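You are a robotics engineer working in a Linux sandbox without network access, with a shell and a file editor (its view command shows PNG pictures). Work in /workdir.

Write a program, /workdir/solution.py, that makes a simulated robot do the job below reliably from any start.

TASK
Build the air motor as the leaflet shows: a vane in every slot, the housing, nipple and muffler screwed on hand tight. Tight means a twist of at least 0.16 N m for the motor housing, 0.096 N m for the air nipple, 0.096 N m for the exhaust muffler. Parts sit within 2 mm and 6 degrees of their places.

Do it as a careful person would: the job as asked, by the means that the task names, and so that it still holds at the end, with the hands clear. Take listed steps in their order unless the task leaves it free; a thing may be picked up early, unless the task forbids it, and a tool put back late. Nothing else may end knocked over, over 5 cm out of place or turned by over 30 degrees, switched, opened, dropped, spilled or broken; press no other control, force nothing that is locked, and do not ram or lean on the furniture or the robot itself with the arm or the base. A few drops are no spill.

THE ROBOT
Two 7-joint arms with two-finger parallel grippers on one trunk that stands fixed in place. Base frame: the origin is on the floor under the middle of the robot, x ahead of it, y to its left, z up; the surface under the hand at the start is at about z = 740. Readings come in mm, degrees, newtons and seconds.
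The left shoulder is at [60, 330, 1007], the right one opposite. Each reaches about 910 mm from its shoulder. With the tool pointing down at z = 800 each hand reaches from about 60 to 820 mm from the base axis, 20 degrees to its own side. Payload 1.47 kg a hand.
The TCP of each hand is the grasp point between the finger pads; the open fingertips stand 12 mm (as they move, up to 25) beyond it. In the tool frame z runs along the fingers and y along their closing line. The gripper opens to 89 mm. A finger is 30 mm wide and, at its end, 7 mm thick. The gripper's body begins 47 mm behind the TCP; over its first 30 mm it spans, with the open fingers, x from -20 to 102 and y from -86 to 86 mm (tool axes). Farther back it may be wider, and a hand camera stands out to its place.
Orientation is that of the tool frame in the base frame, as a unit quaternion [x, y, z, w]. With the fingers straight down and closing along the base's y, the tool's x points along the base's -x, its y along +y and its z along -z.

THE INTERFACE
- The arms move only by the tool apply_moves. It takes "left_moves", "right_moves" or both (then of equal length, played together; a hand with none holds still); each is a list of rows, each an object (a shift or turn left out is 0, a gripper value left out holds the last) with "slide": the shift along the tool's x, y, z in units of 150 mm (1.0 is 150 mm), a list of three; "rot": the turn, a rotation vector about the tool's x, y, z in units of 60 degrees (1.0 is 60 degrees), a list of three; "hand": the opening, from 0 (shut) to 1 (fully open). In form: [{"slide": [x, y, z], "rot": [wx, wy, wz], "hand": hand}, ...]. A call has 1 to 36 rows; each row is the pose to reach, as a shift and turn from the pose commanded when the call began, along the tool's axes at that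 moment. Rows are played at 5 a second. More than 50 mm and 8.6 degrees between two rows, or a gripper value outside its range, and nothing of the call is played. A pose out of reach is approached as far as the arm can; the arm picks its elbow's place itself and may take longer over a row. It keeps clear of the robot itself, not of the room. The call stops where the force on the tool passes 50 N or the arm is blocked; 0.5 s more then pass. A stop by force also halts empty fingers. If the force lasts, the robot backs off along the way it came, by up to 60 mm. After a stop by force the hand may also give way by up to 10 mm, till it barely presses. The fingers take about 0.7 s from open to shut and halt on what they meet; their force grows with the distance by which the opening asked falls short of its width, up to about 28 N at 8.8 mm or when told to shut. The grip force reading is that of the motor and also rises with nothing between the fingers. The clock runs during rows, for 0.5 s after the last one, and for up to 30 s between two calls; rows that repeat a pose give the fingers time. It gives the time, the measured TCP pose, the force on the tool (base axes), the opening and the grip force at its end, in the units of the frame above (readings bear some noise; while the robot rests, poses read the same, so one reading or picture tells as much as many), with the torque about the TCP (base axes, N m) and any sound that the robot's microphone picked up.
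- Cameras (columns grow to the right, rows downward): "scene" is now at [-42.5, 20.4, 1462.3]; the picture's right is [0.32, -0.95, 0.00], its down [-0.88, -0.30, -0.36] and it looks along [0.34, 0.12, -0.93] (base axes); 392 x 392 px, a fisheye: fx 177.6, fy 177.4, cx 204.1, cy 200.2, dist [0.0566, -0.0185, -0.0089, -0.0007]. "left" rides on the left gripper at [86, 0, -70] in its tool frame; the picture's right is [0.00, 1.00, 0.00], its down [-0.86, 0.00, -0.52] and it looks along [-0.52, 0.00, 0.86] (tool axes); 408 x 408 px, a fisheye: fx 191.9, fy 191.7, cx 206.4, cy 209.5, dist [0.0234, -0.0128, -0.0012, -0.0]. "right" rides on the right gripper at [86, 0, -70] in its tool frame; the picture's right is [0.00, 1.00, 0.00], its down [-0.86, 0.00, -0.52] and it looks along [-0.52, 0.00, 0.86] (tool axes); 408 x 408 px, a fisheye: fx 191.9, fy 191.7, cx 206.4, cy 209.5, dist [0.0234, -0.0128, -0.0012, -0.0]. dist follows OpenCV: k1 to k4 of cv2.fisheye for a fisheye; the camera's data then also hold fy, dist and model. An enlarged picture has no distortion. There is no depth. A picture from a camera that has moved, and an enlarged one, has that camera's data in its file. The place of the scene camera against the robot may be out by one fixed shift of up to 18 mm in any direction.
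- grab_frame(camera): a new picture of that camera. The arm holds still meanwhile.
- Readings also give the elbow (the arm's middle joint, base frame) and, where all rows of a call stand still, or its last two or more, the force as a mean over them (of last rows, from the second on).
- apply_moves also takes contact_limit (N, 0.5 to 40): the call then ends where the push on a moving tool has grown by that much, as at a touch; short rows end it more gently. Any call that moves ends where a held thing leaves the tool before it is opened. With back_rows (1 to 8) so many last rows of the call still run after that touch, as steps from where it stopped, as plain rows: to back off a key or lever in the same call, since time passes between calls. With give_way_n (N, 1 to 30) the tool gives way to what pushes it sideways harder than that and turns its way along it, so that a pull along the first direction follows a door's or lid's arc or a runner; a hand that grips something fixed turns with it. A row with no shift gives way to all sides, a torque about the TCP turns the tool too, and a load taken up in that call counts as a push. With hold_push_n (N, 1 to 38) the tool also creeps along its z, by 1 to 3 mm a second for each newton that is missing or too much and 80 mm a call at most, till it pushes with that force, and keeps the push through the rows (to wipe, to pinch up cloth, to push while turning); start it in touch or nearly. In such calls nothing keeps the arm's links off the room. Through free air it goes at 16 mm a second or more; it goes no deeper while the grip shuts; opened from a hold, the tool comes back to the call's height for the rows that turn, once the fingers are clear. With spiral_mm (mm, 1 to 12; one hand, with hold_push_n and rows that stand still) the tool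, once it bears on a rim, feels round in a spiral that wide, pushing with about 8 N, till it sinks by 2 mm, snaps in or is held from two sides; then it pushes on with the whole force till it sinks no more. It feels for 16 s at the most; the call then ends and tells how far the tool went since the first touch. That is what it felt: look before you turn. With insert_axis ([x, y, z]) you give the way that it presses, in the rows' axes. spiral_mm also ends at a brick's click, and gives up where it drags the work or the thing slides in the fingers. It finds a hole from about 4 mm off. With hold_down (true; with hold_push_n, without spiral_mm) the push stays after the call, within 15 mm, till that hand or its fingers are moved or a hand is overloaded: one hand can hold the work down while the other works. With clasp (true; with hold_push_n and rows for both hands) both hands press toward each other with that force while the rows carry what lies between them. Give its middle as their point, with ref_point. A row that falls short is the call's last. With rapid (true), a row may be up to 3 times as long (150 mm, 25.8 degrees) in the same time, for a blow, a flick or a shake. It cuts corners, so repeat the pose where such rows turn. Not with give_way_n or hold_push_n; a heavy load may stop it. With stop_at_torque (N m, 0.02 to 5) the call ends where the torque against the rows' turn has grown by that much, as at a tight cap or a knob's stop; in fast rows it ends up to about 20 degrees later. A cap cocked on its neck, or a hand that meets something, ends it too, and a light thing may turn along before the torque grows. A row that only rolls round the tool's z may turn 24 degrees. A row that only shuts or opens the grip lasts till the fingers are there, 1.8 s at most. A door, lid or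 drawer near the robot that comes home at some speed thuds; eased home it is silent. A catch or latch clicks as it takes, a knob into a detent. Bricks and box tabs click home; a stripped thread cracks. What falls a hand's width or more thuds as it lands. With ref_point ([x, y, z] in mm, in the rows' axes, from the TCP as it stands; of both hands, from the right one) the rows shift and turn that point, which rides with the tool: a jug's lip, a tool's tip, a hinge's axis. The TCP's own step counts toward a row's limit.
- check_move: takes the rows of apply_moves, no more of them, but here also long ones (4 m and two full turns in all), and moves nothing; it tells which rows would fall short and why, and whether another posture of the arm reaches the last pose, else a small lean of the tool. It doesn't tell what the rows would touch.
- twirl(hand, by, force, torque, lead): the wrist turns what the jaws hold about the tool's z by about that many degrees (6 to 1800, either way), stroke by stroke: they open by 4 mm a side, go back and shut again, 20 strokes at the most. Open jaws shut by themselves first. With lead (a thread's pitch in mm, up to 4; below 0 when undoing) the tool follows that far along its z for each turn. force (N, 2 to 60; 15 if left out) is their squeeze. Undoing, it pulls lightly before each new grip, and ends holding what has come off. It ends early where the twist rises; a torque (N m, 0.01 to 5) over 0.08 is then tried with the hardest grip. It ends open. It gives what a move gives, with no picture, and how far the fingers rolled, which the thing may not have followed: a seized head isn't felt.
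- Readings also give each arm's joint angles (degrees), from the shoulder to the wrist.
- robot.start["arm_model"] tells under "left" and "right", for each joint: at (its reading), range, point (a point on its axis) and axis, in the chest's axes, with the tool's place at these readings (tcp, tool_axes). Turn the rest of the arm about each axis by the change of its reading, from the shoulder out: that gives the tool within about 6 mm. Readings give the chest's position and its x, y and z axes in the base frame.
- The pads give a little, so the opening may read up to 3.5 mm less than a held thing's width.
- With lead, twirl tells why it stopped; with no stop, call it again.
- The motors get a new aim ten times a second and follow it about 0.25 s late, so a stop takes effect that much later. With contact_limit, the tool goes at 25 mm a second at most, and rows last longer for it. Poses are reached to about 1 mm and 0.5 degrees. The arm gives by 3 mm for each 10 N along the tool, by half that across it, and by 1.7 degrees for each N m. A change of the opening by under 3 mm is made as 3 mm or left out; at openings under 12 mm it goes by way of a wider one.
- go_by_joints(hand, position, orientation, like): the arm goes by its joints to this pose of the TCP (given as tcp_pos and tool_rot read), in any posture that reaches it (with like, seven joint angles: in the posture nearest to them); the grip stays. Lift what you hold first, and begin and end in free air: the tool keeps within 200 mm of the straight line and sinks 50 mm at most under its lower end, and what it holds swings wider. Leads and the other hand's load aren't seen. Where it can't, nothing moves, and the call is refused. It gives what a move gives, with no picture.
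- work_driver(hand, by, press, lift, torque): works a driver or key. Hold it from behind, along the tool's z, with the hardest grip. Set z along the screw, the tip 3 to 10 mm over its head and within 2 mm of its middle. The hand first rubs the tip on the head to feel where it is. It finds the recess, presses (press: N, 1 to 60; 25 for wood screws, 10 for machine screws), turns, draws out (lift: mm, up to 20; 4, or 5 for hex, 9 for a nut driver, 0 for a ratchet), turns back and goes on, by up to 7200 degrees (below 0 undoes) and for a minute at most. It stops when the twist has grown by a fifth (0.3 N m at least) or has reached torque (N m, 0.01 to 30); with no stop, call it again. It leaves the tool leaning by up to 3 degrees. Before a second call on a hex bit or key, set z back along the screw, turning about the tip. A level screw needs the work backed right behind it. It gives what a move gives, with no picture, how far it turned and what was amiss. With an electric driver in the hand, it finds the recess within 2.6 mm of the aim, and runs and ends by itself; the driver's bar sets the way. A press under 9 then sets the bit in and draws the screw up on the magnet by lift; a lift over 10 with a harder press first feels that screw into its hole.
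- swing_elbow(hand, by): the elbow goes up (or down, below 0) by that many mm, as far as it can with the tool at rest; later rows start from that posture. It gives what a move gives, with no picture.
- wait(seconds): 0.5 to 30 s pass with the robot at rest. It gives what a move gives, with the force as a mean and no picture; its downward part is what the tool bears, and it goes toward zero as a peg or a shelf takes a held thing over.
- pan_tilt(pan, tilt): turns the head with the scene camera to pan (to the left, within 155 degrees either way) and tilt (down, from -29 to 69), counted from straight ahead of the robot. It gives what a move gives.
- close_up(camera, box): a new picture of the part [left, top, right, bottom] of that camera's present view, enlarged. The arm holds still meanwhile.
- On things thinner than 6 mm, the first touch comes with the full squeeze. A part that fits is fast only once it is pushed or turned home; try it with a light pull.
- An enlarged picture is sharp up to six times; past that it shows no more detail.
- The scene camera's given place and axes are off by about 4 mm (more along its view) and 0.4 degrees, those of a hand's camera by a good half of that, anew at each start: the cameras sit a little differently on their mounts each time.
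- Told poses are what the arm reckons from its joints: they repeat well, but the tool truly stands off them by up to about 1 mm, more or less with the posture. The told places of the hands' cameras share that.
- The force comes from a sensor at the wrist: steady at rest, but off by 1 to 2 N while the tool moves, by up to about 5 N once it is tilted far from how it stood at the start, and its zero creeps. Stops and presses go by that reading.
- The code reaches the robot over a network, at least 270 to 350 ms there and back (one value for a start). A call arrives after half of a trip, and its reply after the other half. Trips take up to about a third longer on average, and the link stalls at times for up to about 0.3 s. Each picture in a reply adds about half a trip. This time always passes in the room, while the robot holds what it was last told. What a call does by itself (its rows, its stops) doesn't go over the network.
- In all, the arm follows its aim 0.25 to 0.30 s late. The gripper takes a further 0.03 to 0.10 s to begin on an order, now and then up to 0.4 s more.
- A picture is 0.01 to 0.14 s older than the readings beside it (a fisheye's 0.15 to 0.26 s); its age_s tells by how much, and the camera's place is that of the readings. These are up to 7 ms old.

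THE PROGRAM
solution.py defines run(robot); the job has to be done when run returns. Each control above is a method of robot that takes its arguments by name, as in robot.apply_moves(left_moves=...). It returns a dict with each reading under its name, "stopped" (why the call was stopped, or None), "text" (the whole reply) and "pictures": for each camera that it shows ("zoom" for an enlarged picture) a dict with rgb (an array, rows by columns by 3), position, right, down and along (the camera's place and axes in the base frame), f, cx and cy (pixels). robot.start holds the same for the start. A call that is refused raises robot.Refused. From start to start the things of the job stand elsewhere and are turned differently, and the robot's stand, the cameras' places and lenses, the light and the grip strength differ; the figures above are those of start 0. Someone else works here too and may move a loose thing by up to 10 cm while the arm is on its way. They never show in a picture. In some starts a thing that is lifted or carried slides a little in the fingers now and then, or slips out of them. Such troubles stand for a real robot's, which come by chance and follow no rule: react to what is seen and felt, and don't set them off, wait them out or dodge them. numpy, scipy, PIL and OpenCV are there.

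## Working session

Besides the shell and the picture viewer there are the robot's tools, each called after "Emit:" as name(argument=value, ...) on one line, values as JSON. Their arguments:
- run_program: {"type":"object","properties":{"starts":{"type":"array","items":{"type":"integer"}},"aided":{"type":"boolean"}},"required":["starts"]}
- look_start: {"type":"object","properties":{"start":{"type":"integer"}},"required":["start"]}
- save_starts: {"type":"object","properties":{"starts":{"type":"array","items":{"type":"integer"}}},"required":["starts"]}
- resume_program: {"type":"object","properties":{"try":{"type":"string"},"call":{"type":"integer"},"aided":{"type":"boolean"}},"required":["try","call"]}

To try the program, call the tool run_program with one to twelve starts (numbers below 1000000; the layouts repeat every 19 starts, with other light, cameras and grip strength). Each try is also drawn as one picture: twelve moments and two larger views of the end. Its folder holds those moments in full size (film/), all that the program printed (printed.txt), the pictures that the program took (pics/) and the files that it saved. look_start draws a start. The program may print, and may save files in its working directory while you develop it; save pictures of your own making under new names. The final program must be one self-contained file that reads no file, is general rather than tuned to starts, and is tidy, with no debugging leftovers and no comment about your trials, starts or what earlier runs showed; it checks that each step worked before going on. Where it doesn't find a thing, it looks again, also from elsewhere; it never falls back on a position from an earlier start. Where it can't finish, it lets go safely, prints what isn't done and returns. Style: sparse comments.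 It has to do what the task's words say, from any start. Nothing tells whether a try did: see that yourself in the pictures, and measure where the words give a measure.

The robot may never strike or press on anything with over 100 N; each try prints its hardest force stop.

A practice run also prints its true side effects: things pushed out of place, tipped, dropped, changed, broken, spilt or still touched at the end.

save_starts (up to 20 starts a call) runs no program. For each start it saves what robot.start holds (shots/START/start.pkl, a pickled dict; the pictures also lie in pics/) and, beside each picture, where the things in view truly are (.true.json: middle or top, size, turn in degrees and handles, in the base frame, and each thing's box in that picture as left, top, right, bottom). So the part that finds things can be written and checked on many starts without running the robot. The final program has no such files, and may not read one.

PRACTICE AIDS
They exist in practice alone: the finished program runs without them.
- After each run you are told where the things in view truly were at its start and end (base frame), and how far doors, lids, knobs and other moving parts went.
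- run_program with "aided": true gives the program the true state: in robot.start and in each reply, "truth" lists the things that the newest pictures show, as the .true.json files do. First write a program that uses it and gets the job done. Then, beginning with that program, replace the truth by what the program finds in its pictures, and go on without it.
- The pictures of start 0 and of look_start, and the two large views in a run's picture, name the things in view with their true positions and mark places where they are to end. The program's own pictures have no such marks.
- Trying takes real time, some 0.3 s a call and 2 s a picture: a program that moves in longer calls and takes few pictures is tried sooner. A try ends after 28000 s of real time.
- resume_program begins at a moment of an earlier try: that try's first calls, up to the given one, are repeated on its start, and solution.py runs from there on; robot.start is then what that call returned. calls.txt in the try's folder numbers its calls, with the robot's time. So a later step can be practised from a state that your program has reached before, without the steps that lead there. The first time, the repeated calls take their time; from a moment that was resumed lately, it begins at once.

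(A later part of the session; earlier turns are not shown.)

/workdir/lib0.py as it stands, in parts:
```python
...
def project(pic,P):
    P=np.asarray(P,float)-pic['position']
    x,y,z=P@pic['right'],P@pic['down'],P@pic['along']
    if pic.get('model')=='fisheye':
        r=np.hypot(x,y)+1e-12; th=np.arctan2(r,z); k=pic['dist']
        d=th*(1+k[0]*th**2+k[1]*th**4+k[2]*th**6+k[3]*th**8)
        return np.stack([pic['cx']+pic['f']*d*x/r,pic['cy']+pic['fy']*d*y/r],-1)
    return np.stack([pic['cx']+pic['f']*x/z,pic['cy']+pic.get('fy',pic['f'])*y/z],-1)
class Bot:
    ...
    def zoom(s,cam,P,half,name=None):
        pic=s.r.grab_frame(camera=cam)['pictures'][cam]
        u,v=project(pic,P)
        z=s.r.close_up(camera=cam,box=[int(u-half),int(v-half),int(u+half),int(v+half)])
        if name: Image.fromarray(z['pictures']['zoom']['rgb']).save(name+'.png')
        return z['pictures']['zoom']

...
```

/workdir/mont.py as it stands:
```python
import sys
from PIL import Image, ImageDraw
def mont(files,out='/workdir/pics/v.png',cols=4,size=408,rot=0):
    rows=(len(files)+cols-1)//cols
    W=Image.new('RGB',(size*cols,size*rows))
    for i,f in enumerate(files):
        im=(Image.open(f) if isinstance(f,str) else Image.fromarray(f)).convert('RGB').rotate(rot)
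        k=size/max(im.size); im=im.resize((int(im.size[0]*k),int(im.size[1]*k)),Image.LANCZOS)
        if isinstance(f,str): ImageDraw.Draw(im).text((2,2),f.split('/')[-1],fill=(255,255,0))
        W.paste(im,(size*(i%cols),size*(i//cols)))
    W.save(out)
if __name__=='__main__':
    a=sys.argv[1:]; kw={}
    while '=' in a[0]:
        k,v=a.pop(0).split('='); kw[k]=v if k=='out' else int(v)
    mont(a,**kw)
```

View /workdir/pics/v.png

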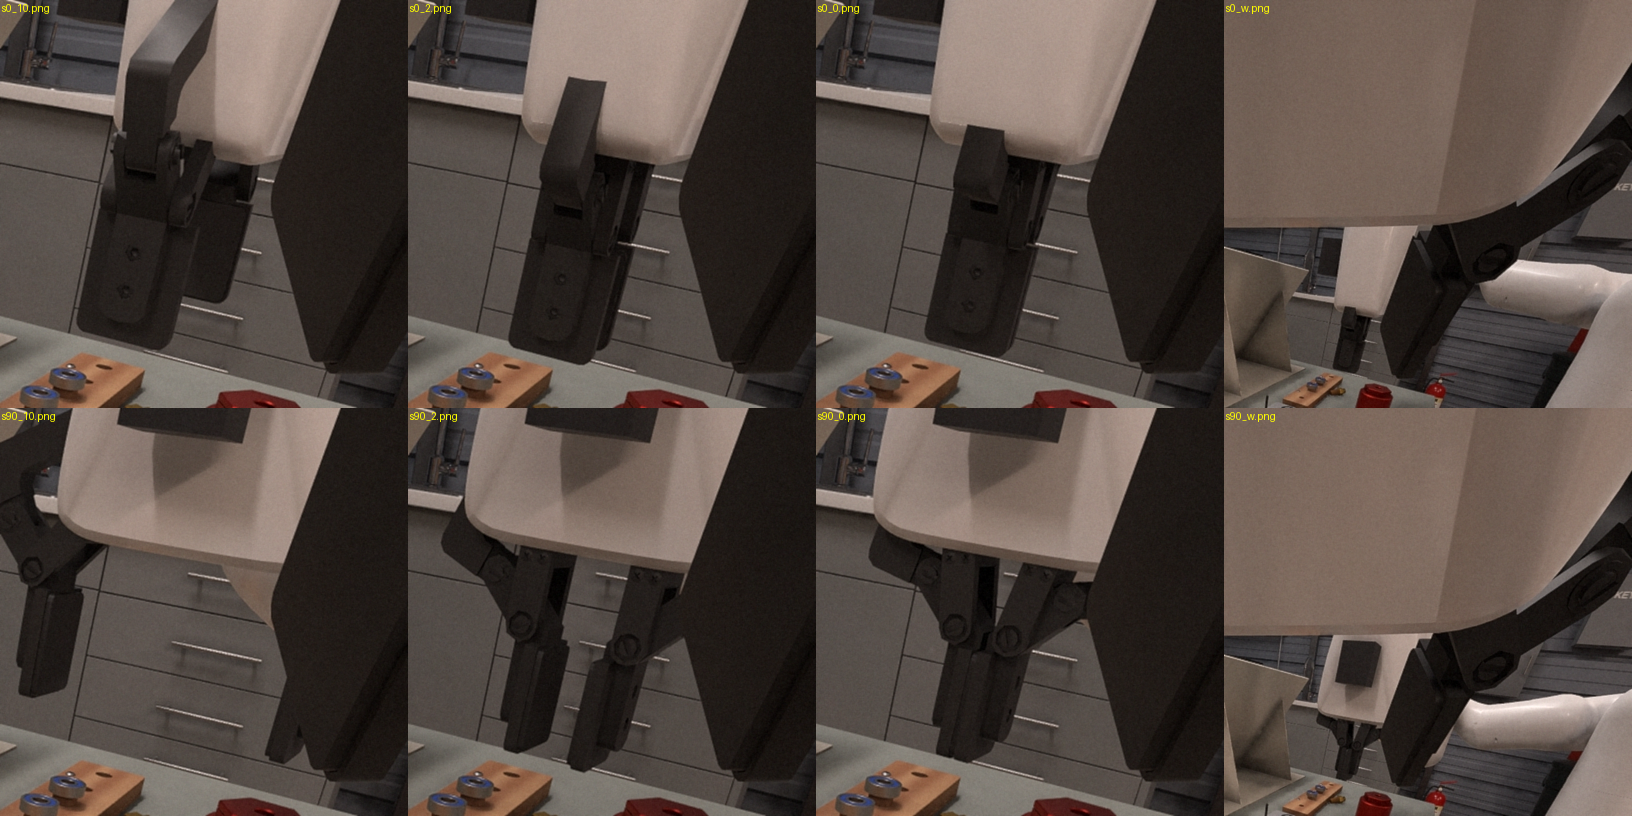

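View /workdir/pics/v2.png

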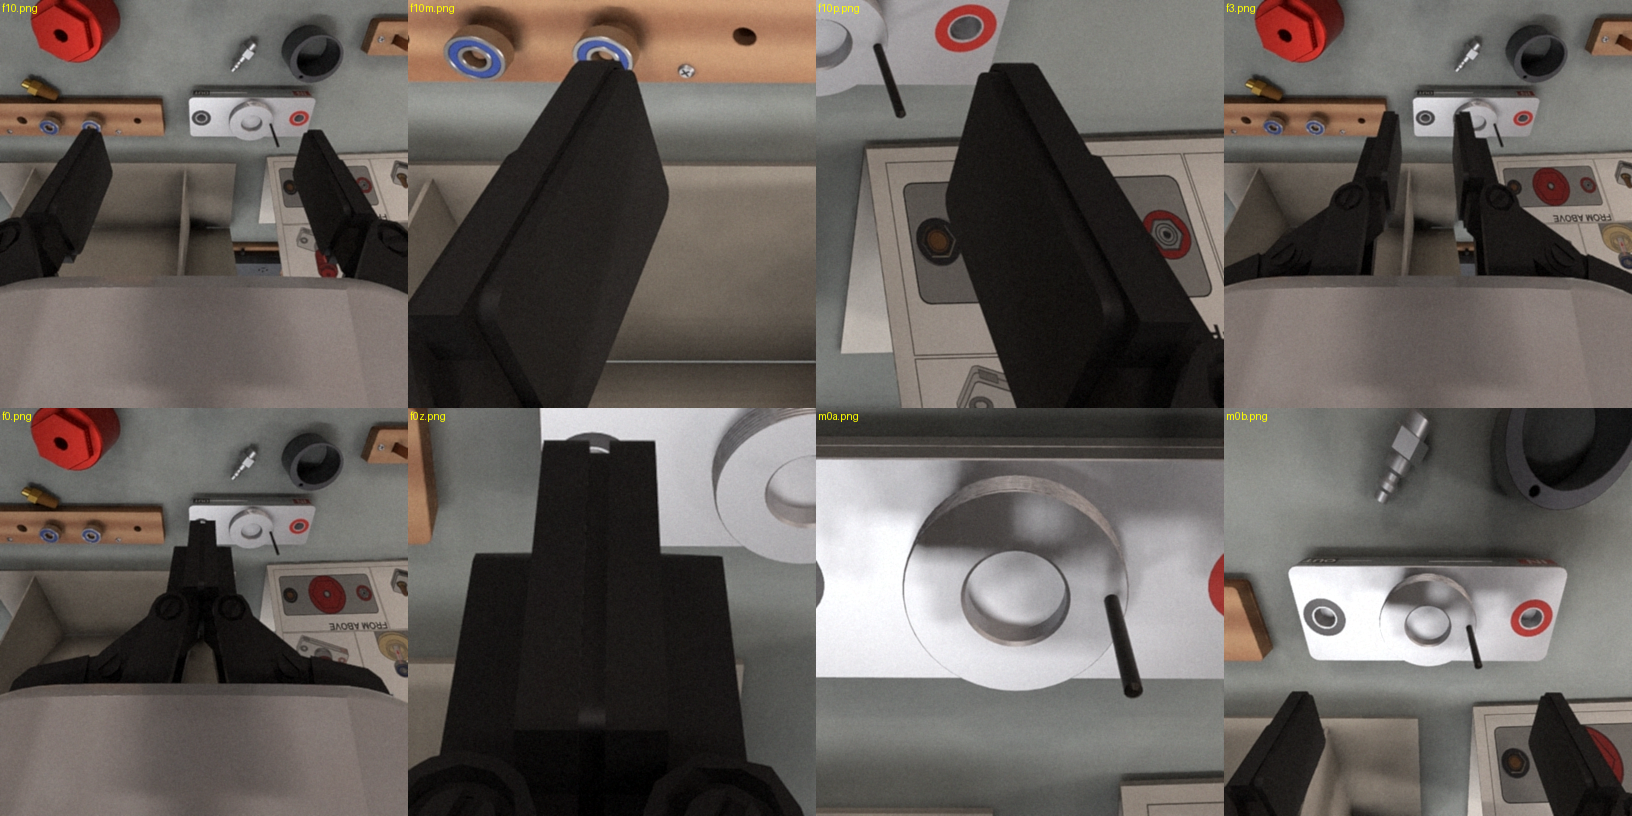

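```bash
cd /workdir; cat > cal.py <<'E'
import numpy as np, cv2, pickle, json
from scipy.spatial.transform import Rotation as Rot
from scipy.optimize import least_squares
from PIL import Image
np.set_printoptions(precision=2,suppress=True,linewidth=200)
class V:
    def __init__(s,pic):
        s.img=cv2.GaussianBlur(pic['rgb'].astype(np.float32),(0,0),0.7); s.rgb=pic['rgb']
        A=np.stack([pic['right'],pic['down'],pic['along']],1); U,_,W=np.linalg.svd(A); s.A=U@W
        s.c=np.array(pic['position'],float); s.f,s.cx,s.cy=pic['f'],pic['cx'],pic['cy']; s.fy=pic.get('fy',s.f)
    def pose(s,d=None,t=None):
        c,A=s.c,s.A
        if d is not None: c=c+A@d[:3]; A=A@Rot.from_rotvec(d[3:],degrees=True).as_matrix()
        if t is not None:
            c=c+t[:3]
            if len(t)>3: A=Rot.from_rotvec(t[3:],degrees=True).as_matrix()@A
        return c,A
    def proj(s,P,d=None,t=None):
        c,A=s.pose(d,t); Q=(P-c)@A
        return np.stack([s.cx+s.f*Q[...,0]/Q[...,2],s.cy+s.fy*Q[...,1]/Q[...,2]],-1)
    def ray(s,uv,d=None,t=None):
        c,A=s.pose(d,t); uv=np.asarray(uv,float)
        return c,np.stack([(uv[...,0]-s.cx)/s.f,(uv[...,1]-s.cy)/s.fy,np.ones(uv.shape[:-1])],-1)@A.T
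def load(path):
    j=json.load(open(path+'.json')); j['rgb']=np.array(Image.open(path+'.png').convert('RGB')); return V(j)
def samp(img,uv):
    sh=uv.shape[:-1]; m=uv.reshape(sh[0],-1,2).astype(np.float32)
    return cv2.remap(img,m[...,0],m[...,1],cv2.INTER_CUBIC,borderMode=cv2.BORDER_REPLICATE).reshape(*sh,-1)
def search(v,uv,tn,r,thr=3):
    tn=tn/np.linalg.norm(tn,axis=1,keepdims=True); n=np.stack([tn[:,1],-tn[:,0]],1)
    s=np.arange(-r-1,r+1.01,.5)
    pr=np.mean([samp(v.img,uv[:,None]+s[None,:,None]*n[:,None]+k*tn[:,None]) for k in(-2,-1,0,1,2)],0)
    g=np.linalg.norm(pr[:,2:]-pr[:,:-2],axis=2); s=s[1:-1]
    pk=(g[:,1:-1]>=g[:,2:])&(g[:,1:-1]>g[:,:-2])
    sc=np.where(pk,g[:,1:-1]*np.exp(-.5*(s[1:-1]/r*1.5)**2),0); i=sc.argmax(1)+1; k=np.arange(len(uv))
    a,b,c=g[k,i-1],g[k,i],g[k,i+1]; off=s[i]+.25*(a-c)/np.minimum(a-2*b+c,-1e-6)
    ok=(sc.max(1)>0)&(b>thr)&(uv>4).all(1)&(uv<403).all(1)
    return n,uv+n*off[:,None],ok
def circ(c,r,n=60,R=np.eye(3)):
    a=np.arange(n)*2*np.pi/n; u=np.stack([np.cos(a),np.sin(a),0*a],1); t=np.stack([-np.sin(a),np.cos(a),0*a],1)
    return np.asarray(c)+r*u@R.T,t@R.T
def seg(a,b,n=20):
    a,b=np.array(a,float),np.array(b,float); t=(np.arange(n)+.5)/n
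    return a+t[:,None]*(b-a),np.tile((b-a)/np.linalg.norm(b-a),(n,1))
def sil(c,r,z0,z1,cam,n=10):
    d=cam[:2]-np.array(c[:2]); a=np.arctan2(d[1],d[0]); b=np.arccos(min(1,r/np.linalg.norm(d)))
    o=[seg([c[0]+r*np.cos(a+k*b),c[1]+r*np.sin(a+k*b),z0],[c[0]+r*np.cos(a+k*b),c[1]+r*np.sin(a+k*b),z1],n) for k in(1,-1)]
    return np.vstack([x[0] for x in o]),np.vstack([x[1] for x in o])
def draw(v,uv,k=2,ok=None):
    im=cv2.resize(v.rgb,None,fx=k,fy=k,interpolation=cv2.INTER_CUBIC)
    for i,p in enumerate(uv):
        if abs(p).max()<1000: cv2.circle(im,tuple(((p+.5)*k*16-8).astype(int).tolist()),14,(0,255,0) if ok is None or ok[i] else (255,0,255),-1,cv2.LINE_AA,4)
    return im
def bundle(views,model,p0,free,d0,dprior=(3,.5),tprior=(.5,.05),rs=(12,8,5,3,2,2),t0=None):
    p=dict(p0); d=np.array(d0,float); T=np.zeros((len(views),6)) if t0 is None else t0.copy()
    def unpack(x):
        q=dict(p); q.update(zip(free,x)); return q,x[len(free):len(free)+6],x[len(free)+6:].reshape(-1,6)
    def pts(q,v):
        o=model(q,v); return np.vstack([x[0] for x in o]),np.vstack([x[1] for x in o])
    for r in rs:
        M=[]
        for v,t in zip(views,T):
            P,Tn=pts(p,v); uv=v.proj(P,d,t); M.append(search(v,uv,v.proj(P+.1*Tn,d,t)-uv,r))
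        def res(x):
            q,dd,TT=unpack(x); o=[]
            for v,t,(n,e,ok) in zip(views,TT,M):
                z=((v.proj(pts(q,v)[0],dd,t)-e)*n).sum(1)[ok]; s=max(.4,r/6)
                o.append(np.sign(z)*np.sqrt(np.log1p((z/s)**2))*.5)
            return np.concatenate(o+[(dd-d0)/np.repeat(dprior,3),(TT/np.repeat(tprior,3)).ravel()])
        x=least_squares(res,np.r_[[p[k] for k in free],d,T.ravel()],max_nfev=8,x_scale='jac').x
        p,d,T=unpack(x)
    return p,d,T,[draw(v,v.proj(pts(p,v)[0],d,t),2,m[2]) for v,t,m in zip(views,T,M)]
def ortho(v,c,half,k,d=None,t=None,R=np.eye(3)):
    g=(np.arange(int(2*half*k))+.5)/k-half; X,Y=np.meshgrid(g,-g)
    P=np.asarray(c)+np.stack([X,Y,0*X],-1)@R.T
    return np.clip(samp(v.rgb.astype(np.float32),v.proj(P,d,t)),0,255).astype(np.uint8)
E
cat > c1.py <<'E'
from cal import *
from mont import mont
m,D=pickle.load(open('runs/005_start1/data.pkl','rb'))
views=[V(d['pic']) for d in D if d['name'][0]=='m' and d['name'][1] not in '56']
def model(p,v):
    x,y=p['x'],p['y']; zt,zb=p['zt'],p['zb']; o=[]
    for s in(1,-1):
        o+=[circ([x,y+s*p['port'],zt],p['ro']),seg([x+s*p['w'],y-75,zt],[x+s*p['w'],y-35,zt]),seg([x+s*p['w'],y+75,zt],[x+s*p['w'],y+35,zt]),seg([x-25,y+s*p['l'],zt],[x+25,y+s*p['l'],zt])]
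    o+=[circ([x,y,zb],p['rb']),circ([x,y,zb],p['rp']),sil([x+p['px'],y+p['py']],p['pr'],zb+2,812,v.c)]
    return o
p0=dict(x=520,y=-70,zt=760,zb=770,port=62,ro=13,w=33,l=82,rb=29,rp=14,px=0,py=25,pr=2)
p,d,T,ims=bundle(views,model,p0,[k for k in p0],np.zeros(6),tprior=(.4,.03))
print({k:round(float(v),2) for k,v in p.items()},d,T,sep='\n')
pickle.dump((p,d,T),open('c1.pkl','wb'))
mont(ims[:2]+ims[6:8],cols=2,size=800)
E
time python3 c1.py
```

```text
{'x': 519.83, 'y': -69.59, 'zt': 760.86, 'zb': 772.9, 'port': 65.98, 'ro': 13.15, 'w': 32.76, 'l': 81.7, 'rb': 28.68, 'rp': 14.15, 'px': -0.01, 'py': 24.7, 'pr': 1.89}
[ 2.12  0.3   0.73 -0.15  0.06 -0.28]
[[-0.06  0.    0.06  0.   -0.   -0.01]
 [ 0.14  0.06 -0.04  0.01 -0.   -0.01]
 [-0.18 -0.04  0.08  0.    0.   -0.01]
 [ 0.13  0.02 -0.14  0.   -0.   -0.  ]
 [-0.26 -0.11 -0.09 -0.01  0.   -0.01]
 [-0.23  0.07 -0.08  0.    0.01 -0.  ]
 [ 0.3  -0.07 -0.17 -0.   -0.01 -0.01]
 [ 0.16 -0.09 -0.15 -0.01  0.   -0.  ]
 [ 0.03  0.07 -0.13 -0.01 -0.    0.  ]
 [ 0.05  0.16  0.04 -0.    0.    0.01]
 [-0.15  0.03  0.14  0.   -0.01  0.  ]
 [ 0.01  0.14  0.04  0.01 -0.   -0.01]
 [-0.03 -0.11  0.19 -0.   -0.01  0.02]
 [ 0.24 -0.21  0.09 -0.01 -0.    0.01]
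 [-0.31  0.09  0.24 -0.01  0.    0.01]
 [ 0.14 -0.02 -0.08 -0.01  0.    0.  ]]
real	0m27.750s
user	0m36.011s
sys	0m0.268s
```

View /workdir/pics/v.png

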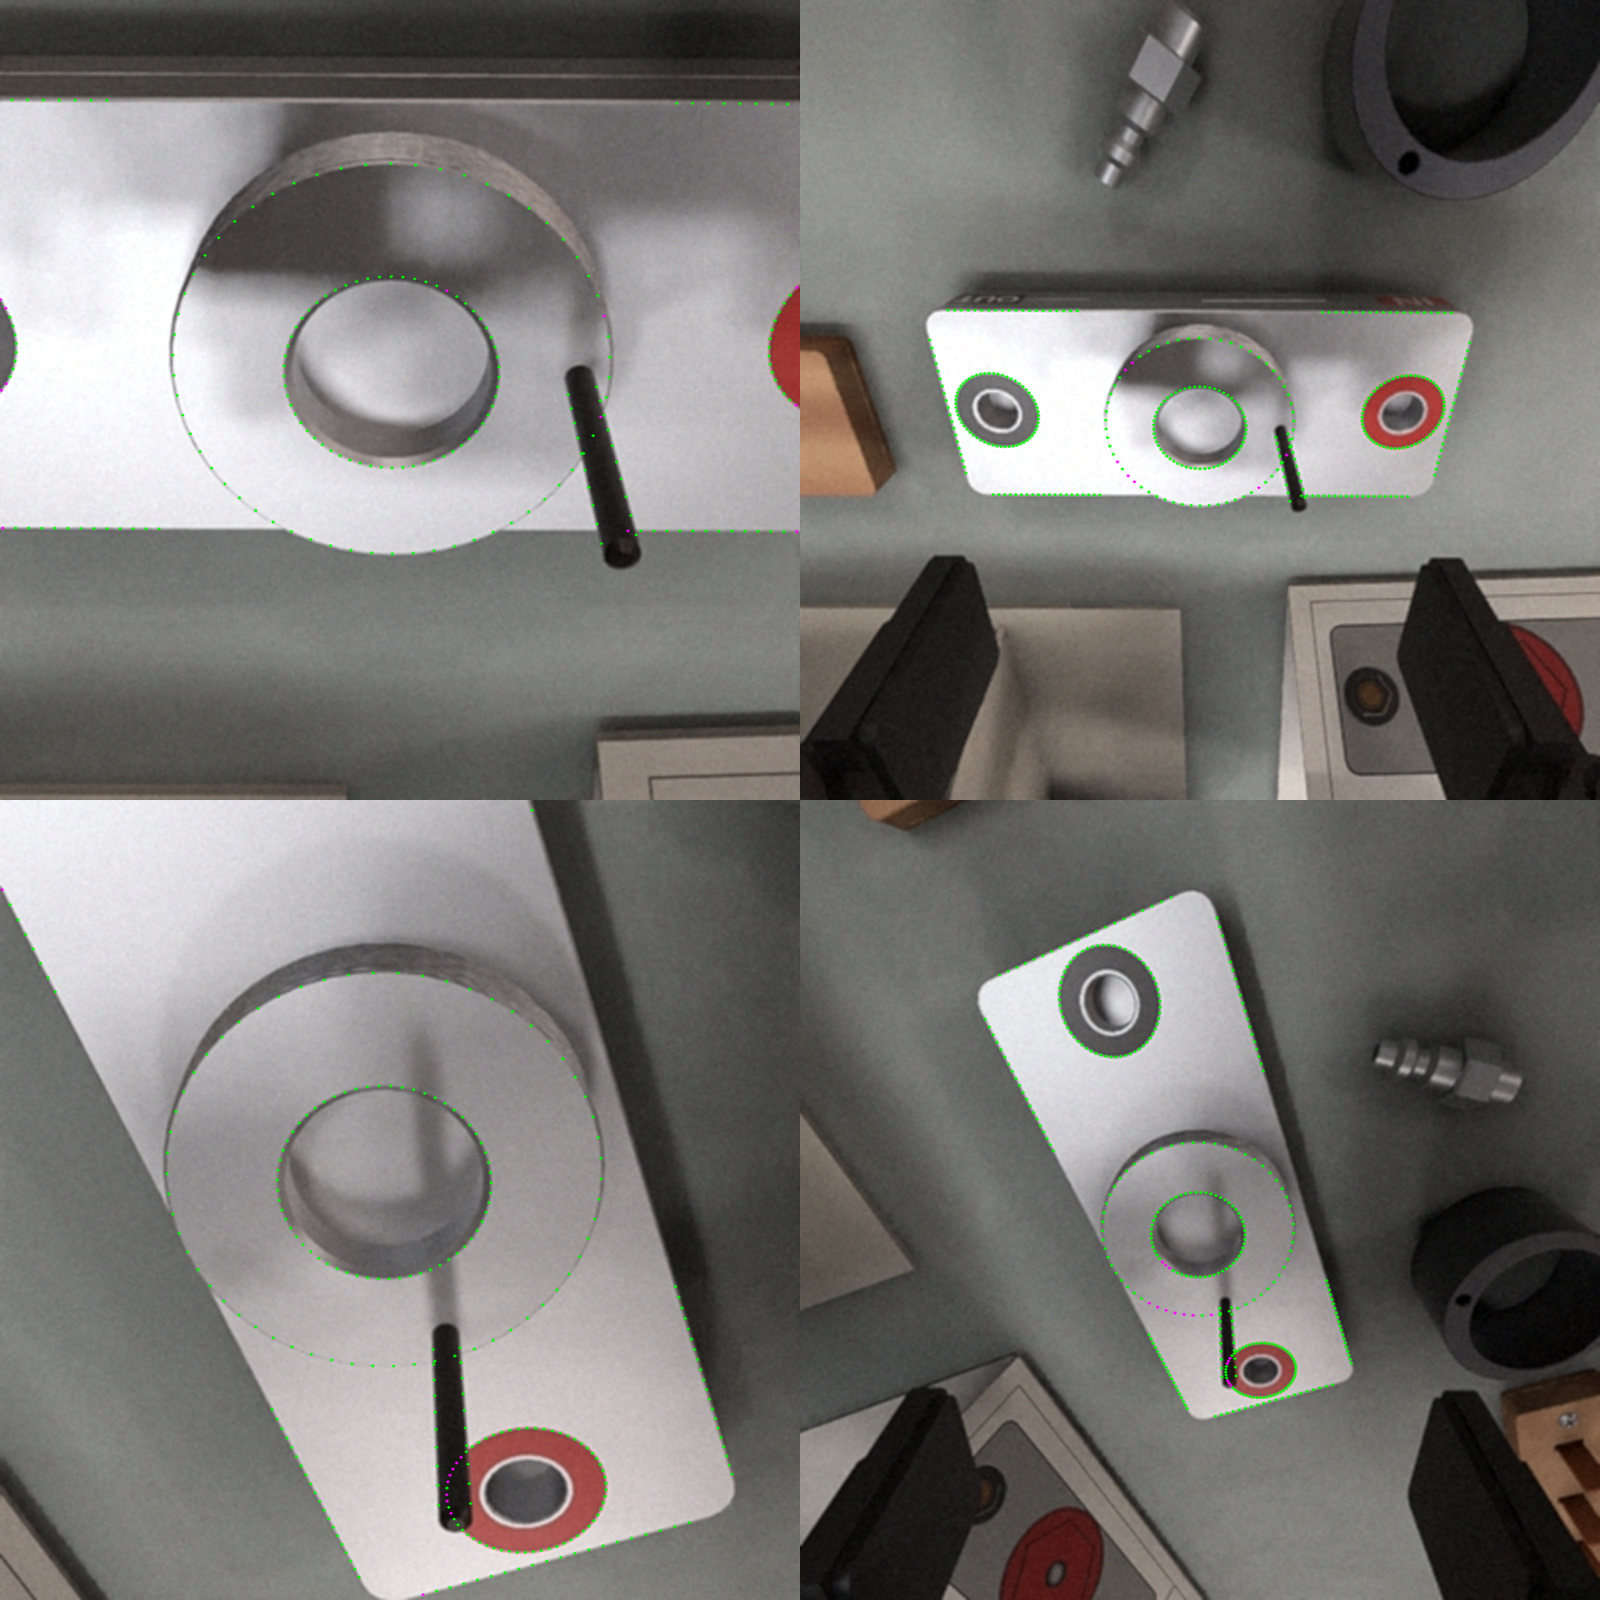

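```bash
cd /workdir; cat > c2.py <<'E'
from cal import *
from mont import mont
import glob
p,d,T=pickle.load(open('c1.pkl','rb'))
Z=sorted(glob.glob('runs/004_start1/pics/*zoom.json'))[9:]
N=[n+s for n in('plate','vane','man','liner','nip','rotor','hous','muf','bear') for s in('_top','_obl')]
W={n:load(z[:-5]) for n,z in zip(N,Z)}
def grid(im,half,k,step=5):
    im=im.copy(); im=(255*(im/255.)**.7).astype(np.uint8)
    for g in np.arange(-half//step*step,half+1,step):
        q=int(round((g+half)*k-.5)); ov=im.copy(); cv2.line(ov,(q,0),(q,2000),(0,255,255)); cv2.line(ov,(0,q),(2000,q),(0,255,255)); a=.5 if g==0 else .2; im=cv2.addWeighted(ov,a,im,1-a,0)
    return im
if __name__=='__main__':
    Rz=lambda a:Rot.from_euler('z',a,degrees=True).as_matrix()
    o=[]
    for n,c,half,a in(('nip_top',[436,-85,748.5],25,57-90),('muf_top',[484,-347,748.5],25,143-90),('rotor_top',[333,-131,784],25,38),('liner_top',[427,-8,776],30,149),('bear_top',[530,-283,772],15,0),('hous_top',[389,-261,809],35,-3)):
        k=300/half; o.append(grid(ortho(W[n],c,half,k,d,R=Rz(a)),half,k))
    mont(o,cols=3,size=600)
E
python3 c2.py
```

```text
(no output)
```

View /workdir/pics/v.png

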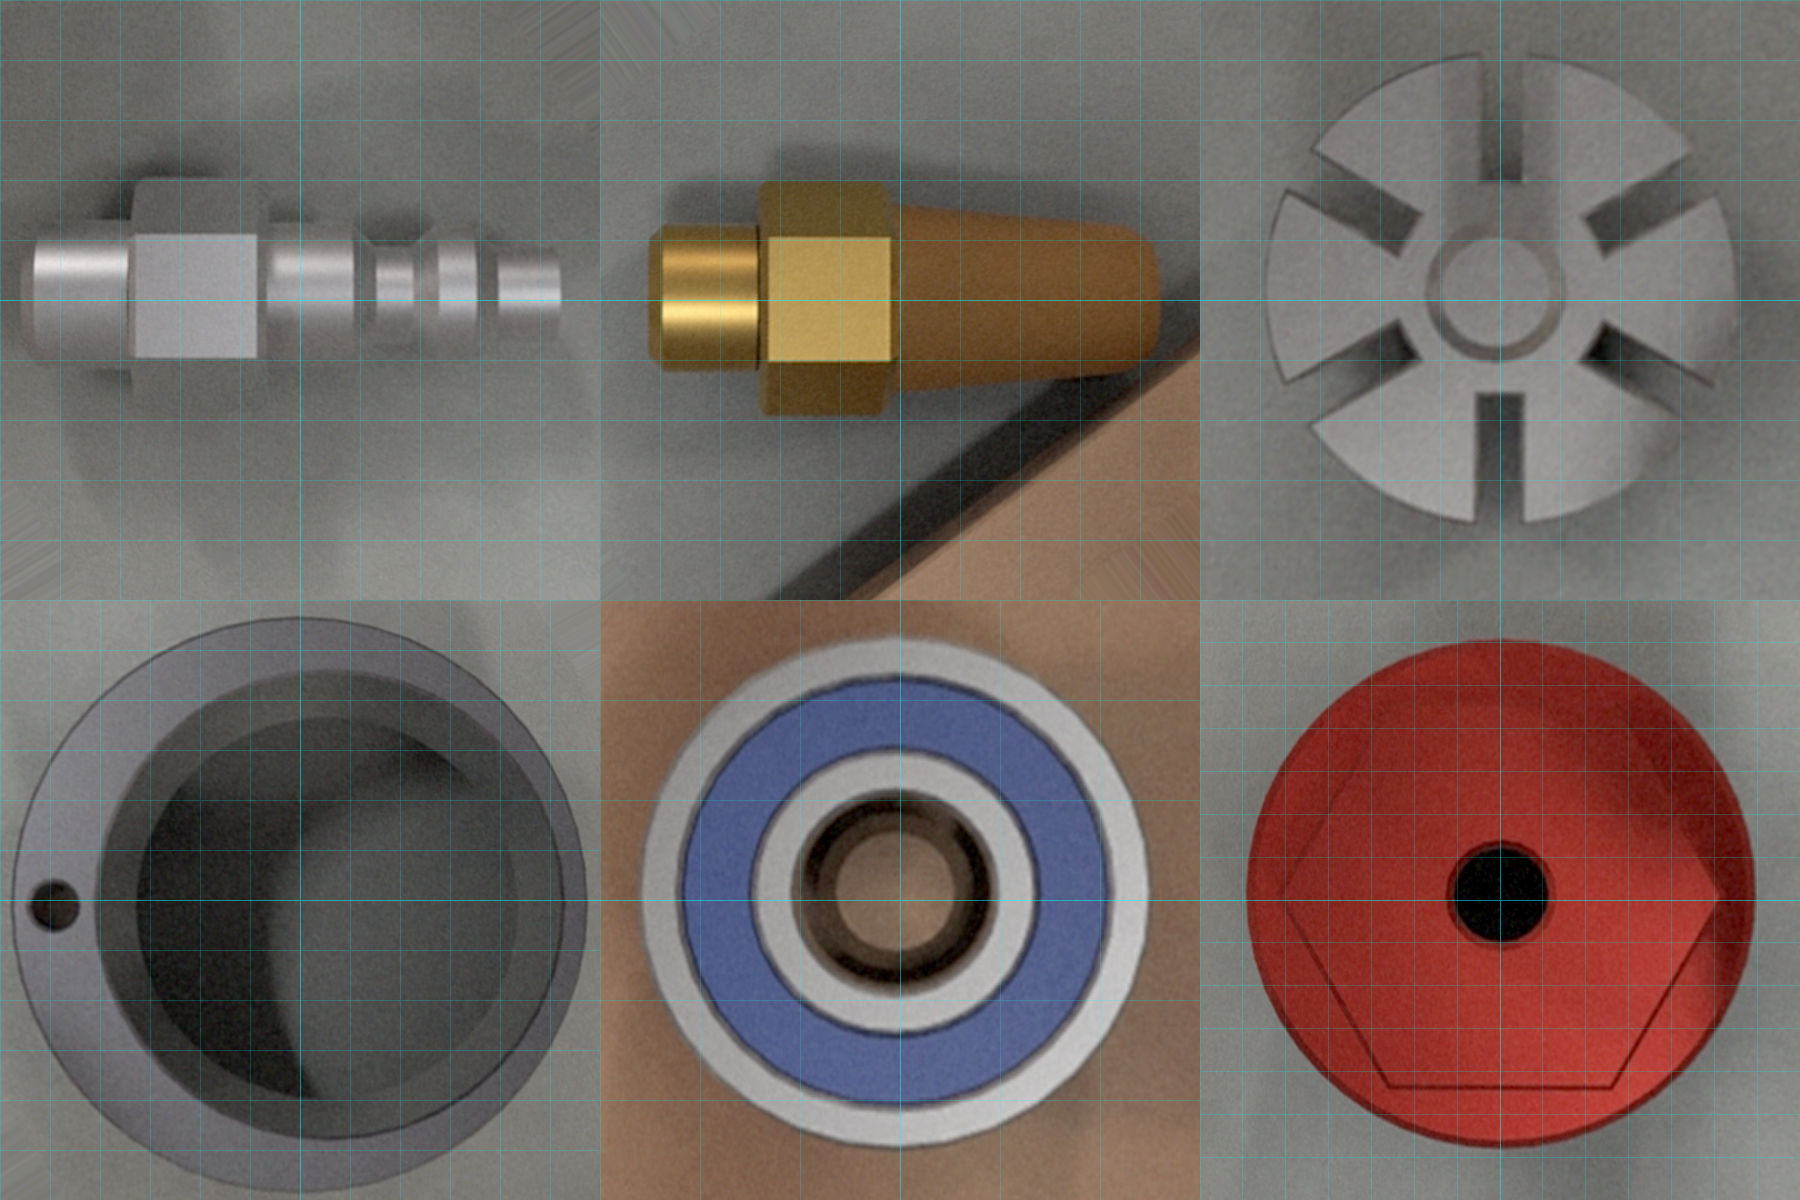

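```bash
cd /workdir; cat > c3.py <<'E'
from c2 import *
def Rz(a): return Rot.from_euler('z',a,degrees=True).as_matrix()
def T_(p,o):
    R=Rz(p.get('a',0)); return [(P@R.T+[p['x'],p['y'],0],t@R.T) for P,t in o]
def liner(p,v):
    return T_(p,[circ([0,0,p['z']],p['R']),circ([p['e'],0,p['z']],p['r']),circ([-p['h'],0,p['z']],p['hr'],20)])+[sil([p['x'],p['y']],p['Rs'],742,774,v.c)]
def rotor(p,v):
    o=[circ([0,0,p['z']],p['R']),circ([0,0,p['zs']],p['rs'],24)]
    for k in range(6):
        R=Rz(30+60*k); w=p['w']; z=p['z']
        for a,b in(([p['ri']+.5,w,z],[19,w,z]),([p['ri']+.5,-w,z],[19,-w,z]),([p['ri'],-1.5,z],[p['ri'],1.5,z])):
            o.append(seg(R@a,R@b,6))
    return T_(p,o)+[sil([p['x'],p['y']],p['sh'],790,816,v.c),sil([p['x'],p['y']],p['Rs'],750,782,v.c)]
def hous(p,v):
    o=[circ([0,0,p['z']],p['R']),circ([0,0,p['zh']],p['r'],24)]
    for k in range(6): o.append(seg(Rz(60*k)@[-11,p['af'],p['zh']],Rz(60*k)@[11,p['af'],p['zh']],8))
    return T_(p,o)+[sil([p['x'],p['y']],p['Rs'],745,790,v.c)]
def bear(p,v):
    return T_(p,[circ([0,0,p['z']],p[k]) for k in('r1','r2','r3','r4')])
def plate(p,v):
    return T_(p,[circ([0,0,p['z']],p['R']),circ([0,0,p['zh']],p['rh']),circ([0,0,p['zh']],p['rp']),circ([-p['h'],0,p['z']],p['hr'],20),circ([0,0,p['zf']],p['rc'],24)])
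o=[]
for n,m,p0 in(('liner',liner,dict(x=427,y=-8,a=150,z=776,R=28.7,e=3,r=23.4,h=24.6,hr=2.5,Rs=29)),
 ('rotor',rotor,dict(x=333,y=-130.4,a=38,z=784,R=19.6,zs=819.6,rs=3.7,w=1.9,ri=8.8,sh=5,Rs=20)),
 ('hous',hous,dict(x=389,y=-260.5,a=-3,z=796,R=32.5,zh=809,r=6.2,af=22.6,Rs=32.5)),
 ('bear',bear,dict(x=529.7,y=-282.6,z=772,r1=12.7,r2=10.8,r3=7,r4=5.2)),
 ('plate',plate,dict(x=531,y=238,a=132,z=746,R=28.8,zh=754,rh=16,rp=14,h=24.7,hr=2.4,zf=746,rc=5.8))):
    views=[W[n+'_top'],W[n+'_obl']]
    if n=='plate': q,dd,T,ims=bundle(views,m,p0,[k for k in p0 if k not in('x','y','z')],d*0,dprior=(3,.01),tprior=(.1,.01),rs=(20,12,8,5,3,2))
    else: q,dd,T,ims=bundle(views,m,p0,list(p0),d,dprior=(.01,.01),tprior=(.1,.01),rs=(8,5,3,2,2))
    print(n,{k:round(float(v),2) for k,v in q.items()},dd); o.append(ims[1])
mont(o,cols=3,size=600)
E
python3 c3.py
```

```text
liner {'x': 426.93, 'y': -7.89, 'a': 149.26, 'z': 775.89, 'R': 28.85, 'e': 3.04, 'r': 23.55, 'h': 24.61, 'hr': 2.63, 'Rs': 28.86} [ 2.12  0.3   0.73 -0.14  0.05 -0.29]
rotor {'x': 332.91, 'y': -130.44, 'a': 37.47, 'z': 781.74, 'R': 19.7, 'zs': 817.94, 'rs': 3.61, 'w': 2.09, 'ri': 8.83, 'sh': 4.79, 'Rs': 19.98} [ 2.11  0.3   0.73 -0.16  0.04 -0.29]
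hous {'x': 389.0, 'y': -260.47, 'a': -3.24, 'z': 795.72, 'R': 32.34, 'zh': 808.25, 'r': 6.47, 'af': 22.2, 'Rs': 32.32} [ 2.12  0.3   0.73 -0.15  0.06 -0.28]
bear {'x': 529.76, 'y': -282.56, 'z': 771.41, 'r1': 12.66, 'r2': 11.0, 'r3': 6.91, 'r4': 5.23} [ 2.12  0.3   0.73 -0.15  0.06 -0.28]
plate {'x': 531.0, 'y': 238.0, 'a': 130.89, 'z': 746.0, 'R': 28.52, 'zh': 758.19, 'rh': 13.77, 'rp': 13.77, 'h': 27.34, 'hr': 0.0, 'zf': 746.0, 'rc': 5.91} [-2.16  1.96 -1.1  -0.    0.   -0.  ]
```

View /workdir/pics/v.png

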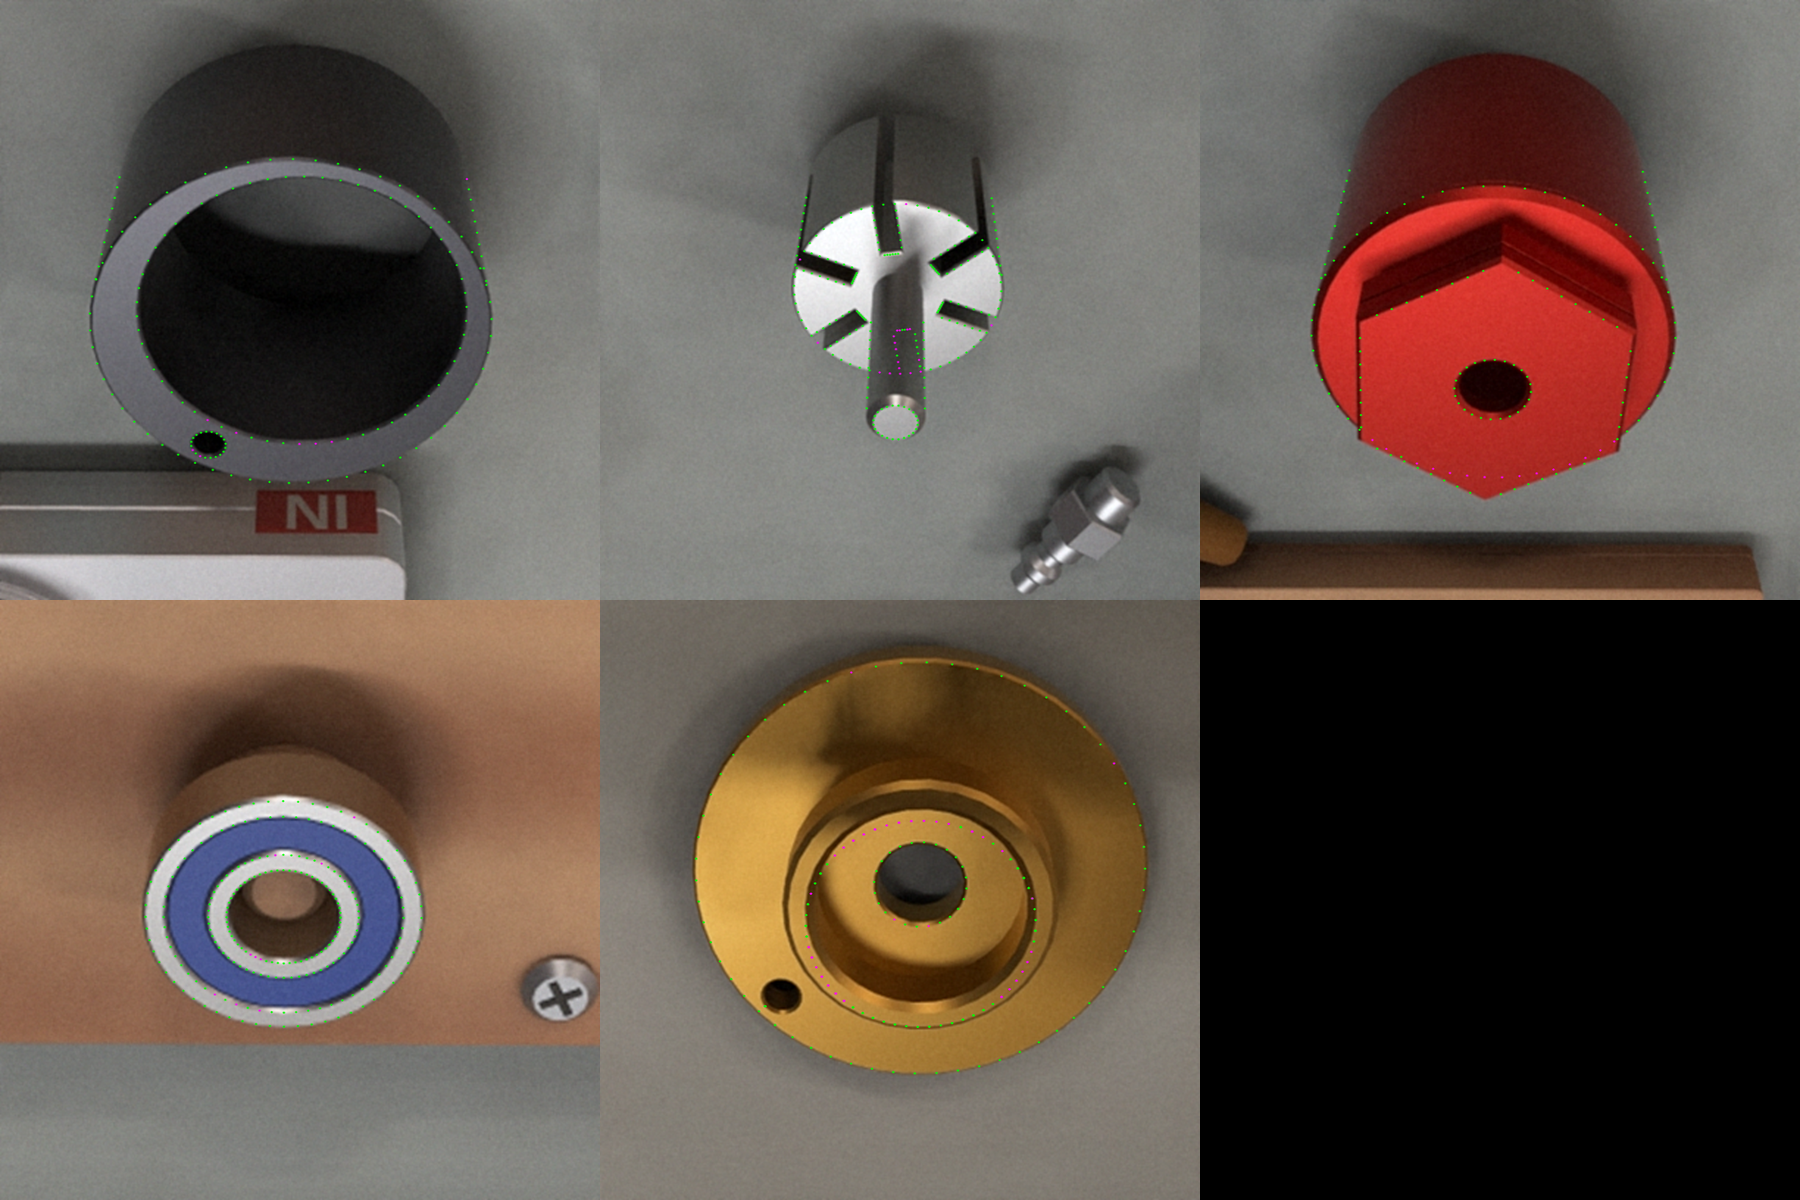

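```bash
cd /workdir; cat > c4.py <<'E'
from c2 import *
from scipy.spatial import ConvexHull
m,D=pickle.load(open('runs/005_start1/data.pkl','rb'))
# told mount, averaged
Ms=[];Rs=[]
for x in D:
    if x['hand']=='right':
        v=V(x['pic']); R=Rot.from_quat(x['read']['right_tool_rot']).as_matrix()
        Ms.append(R.T@(v.c-x['read']['right_tcp_pos'])); Rs.append(R.T@v.A)
Mp=np.mean(Ms[:20],0); MR=Rot.from_matrix(Rs[:20]).mean().as_matrix()
print(Mp,np.std(Ms[:20:2],0),np.std((Rot.from_matrix(Rs[:20:2])*Rot.from_matrix(MR).inv()).as_rotvec(degrees=True),0), 'start',m['right']['position'])
print('true mount',Mp+MR@d[:3],(Rot.from_matrix(MR)*Rot.from_rotvec(d[3:],degrees=True)).as_matrix().T.round(4).tolist())
views=[]
for x in D:
    if x['name'][0]=='f':
        v=V(x['pic']); v.c,v.A=Mp,MR; v.op=x['read']['right_opening']; v.name=x['name']; views.append(v)
def slab(w,y0,y1,z1,z0,r):
    a=np.linspace(0,np.pi/2,7); q=[(s*(w-r+r*np.cos(t)),z1-r+r*np.sin(t)) for s in(1,-1) for t in a]+[(w,z0),(-w,z0)]
    return np.array([[x,y,z] for x,z in q for y in(y0,y1)])
def pieces(p,op):
    h=op/2; tip=p['tip']-42.04+np.sqrt(55**2-(h-9.03)**2); o=[]
    for s in(1,-1):
        for P in(slab(p['pw'],h+p['y0'],h+p['y1'],tip-p['pz'],tip-40,p['pr']),slab(p['w'],h+p['y1'],h+p['y2'],tip,tip-40,p['r']),slab(p['bw'],h+p['y2'],h+p['y3'],tip-p['bz'],tip-40,p['br'])):
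            o.append(P*[1,s,1])
    return o
def model(p,v):
    pc=pieces(p,v.op)
    if not hasattr(v,'sel'):
        U=[v.proj(P,d) for P in pc]; H=[ConvexHull(u) for u in U]; v.sel=[]
        for i,(u,hh) in enumerate(zip(U,H)):
            for a,b in zip(hh.vertices,np.roll(hh.vertices,-1)):
                n=int(np.linalg.norm(u[a]-u[b])/4+.7)
                for t in(np.arange(n)+.5)/max(n,1):
                    q=u[a]+t*(u[b]-u[a]); Q=pc[i][a]+t*(pc[i][b]-pc[i][a])
                    if Q[2]>pc[1][:,2].max()-28 and all((g.equations@np.r_[q,1]).max()>1.2 for j,g in enumerate(H) if j!=i): v.sel.append((i,a,b,t))
        v.sel=np.array(v.sel)
    i,a,b=v.sel[:,:3].astype(int).T; t=v.sel[:,3:]; pc=np.array(pc); e=pc[i,b]-pc[i,a]
    return [(pc[i,a]+t*e,e/np.linalg.norm(e,axis=1,keepdims=True))]
p=dict(tip=12,pw=14.8,y0=0,y1=1.5,pz=.7,pr=4,w=15.5,y2=7,r=5,bw=9,y3=13,bz=6,br=5)
for rs in((12,8,5),(5,3,2)):
    for v in views: v.__dict__.pop('sel',0)
    p,dd,T,ims=bundle(views,model,p,list(p),d,dprior=(.01,.002),tprior=(.05,.005),rs=rs)
    print({k:round(float(v),2) for k,v in p.items()},T[:,:3].round(2).tolist())
def Rz(a): return Rot.from_euler('z',a,degrees=True).as_matrix()
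def T_(p,o):
    R=Rz(p.get('a',0)); return [(P@R.T+[p['x'],p['y'],0],t@R.T) for P,t in o]
def plate(p,v):
    return T_(p,[circ([0,0,p['z']],p['R']),circ([0,0,p['zh']],p['rh']),circ([0,0,p['zh']],p['rp']),circ([-p['h'],0,p['z']],p['hr'],20),circ([0,0,p['zf']],p['rc'],24)])
p0=dict(x=531,y=238,a=132,z=746,R=28.52,zh=754,rh=16.1,rp=14.1,h=24.6,hr=2.6,zf=746,rc=5.9)
q,dd,T,im2=bundle([W['plate_top'],W['plate_obl']],plate,p0,[k for k in p0 if k not in('x','y','z')],np.array([-2.16,1.96,-1.1,0,0,0]),dprior=(3,.01),tprior=(.1,.01),rs=(5,4,3,2))
print({k:round(float(v),2) for k,v in q.items()},dd)
mont([ims[1],ims[2],ims[4],ims[6],*im2],cols=3,size=600)
E
python3 c4.py
```

```text
[ 85.84   0.22 -69.59] [0.26 0.29 0.19] [0.06 0.07 0.04] start [ 86.2    0.03 -69.4 ]
true mount [ 85.21   2.34 -69.12] [[0.0067, 1.0, 0.0006], [-0.8544, 0.006, -0.5196], [-0.5196, 0.003, 0.8544]]
{'tip': 12.86, 'pw': 15.7, 'y0': 0.27, 'y1': 1.5, 'pz': 0.29, 'pr': 5.91, 'w': 16.54, 'y2': 6.4, 'r': 4.72, 'bw': 8.48, 'y3': 13.35, 'bz': 4.52, 'br': 10.34} [[-0.0, -0.06, 0.0], [-0.1, -0.21, 0.03], [0.1, -0.22, -0.04], [-0.0, -0.04, 0.0], [-0.0, -0.04, 0.0], [0.01, 0.0, 0.0], [0.02, -0.02, 0.01]]
{'tip': 12.81, 'pw': 16.24, 'y0': 0.37, 'y1': 1.56, 'pz': -0.22, 'pr': 7.67, 'w': 16.15, 'y2': 6.49, 'r': 3.94, 'bw': 8.08, 'y3': 13.47, 'bz': 4.85, 'br': 9.01} [[-0.01, -0.05, 0.01], [-0.04, -0.06, -0.01], [0.05, -0.13, -0.02], [-0.01, -0.05, 0.0], [-0.01, -0.06, 0.0], [0.01, 0.02, 0.01], [0.02, 0.03, 0.01]]
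{'x': 531.0, 'y': 238.0, 'a': 131.66, 'z': 746.0, 'R': 28.52, 'zh': 754.21, 'rh': 16.13, 'rp': 14.09, 'h': 24.67, 'hr': 2.68, 'zf': 745.95, 'rc': 5.91} [-2.17  1.94 -1.05 -0.    0.    0.  ]
```

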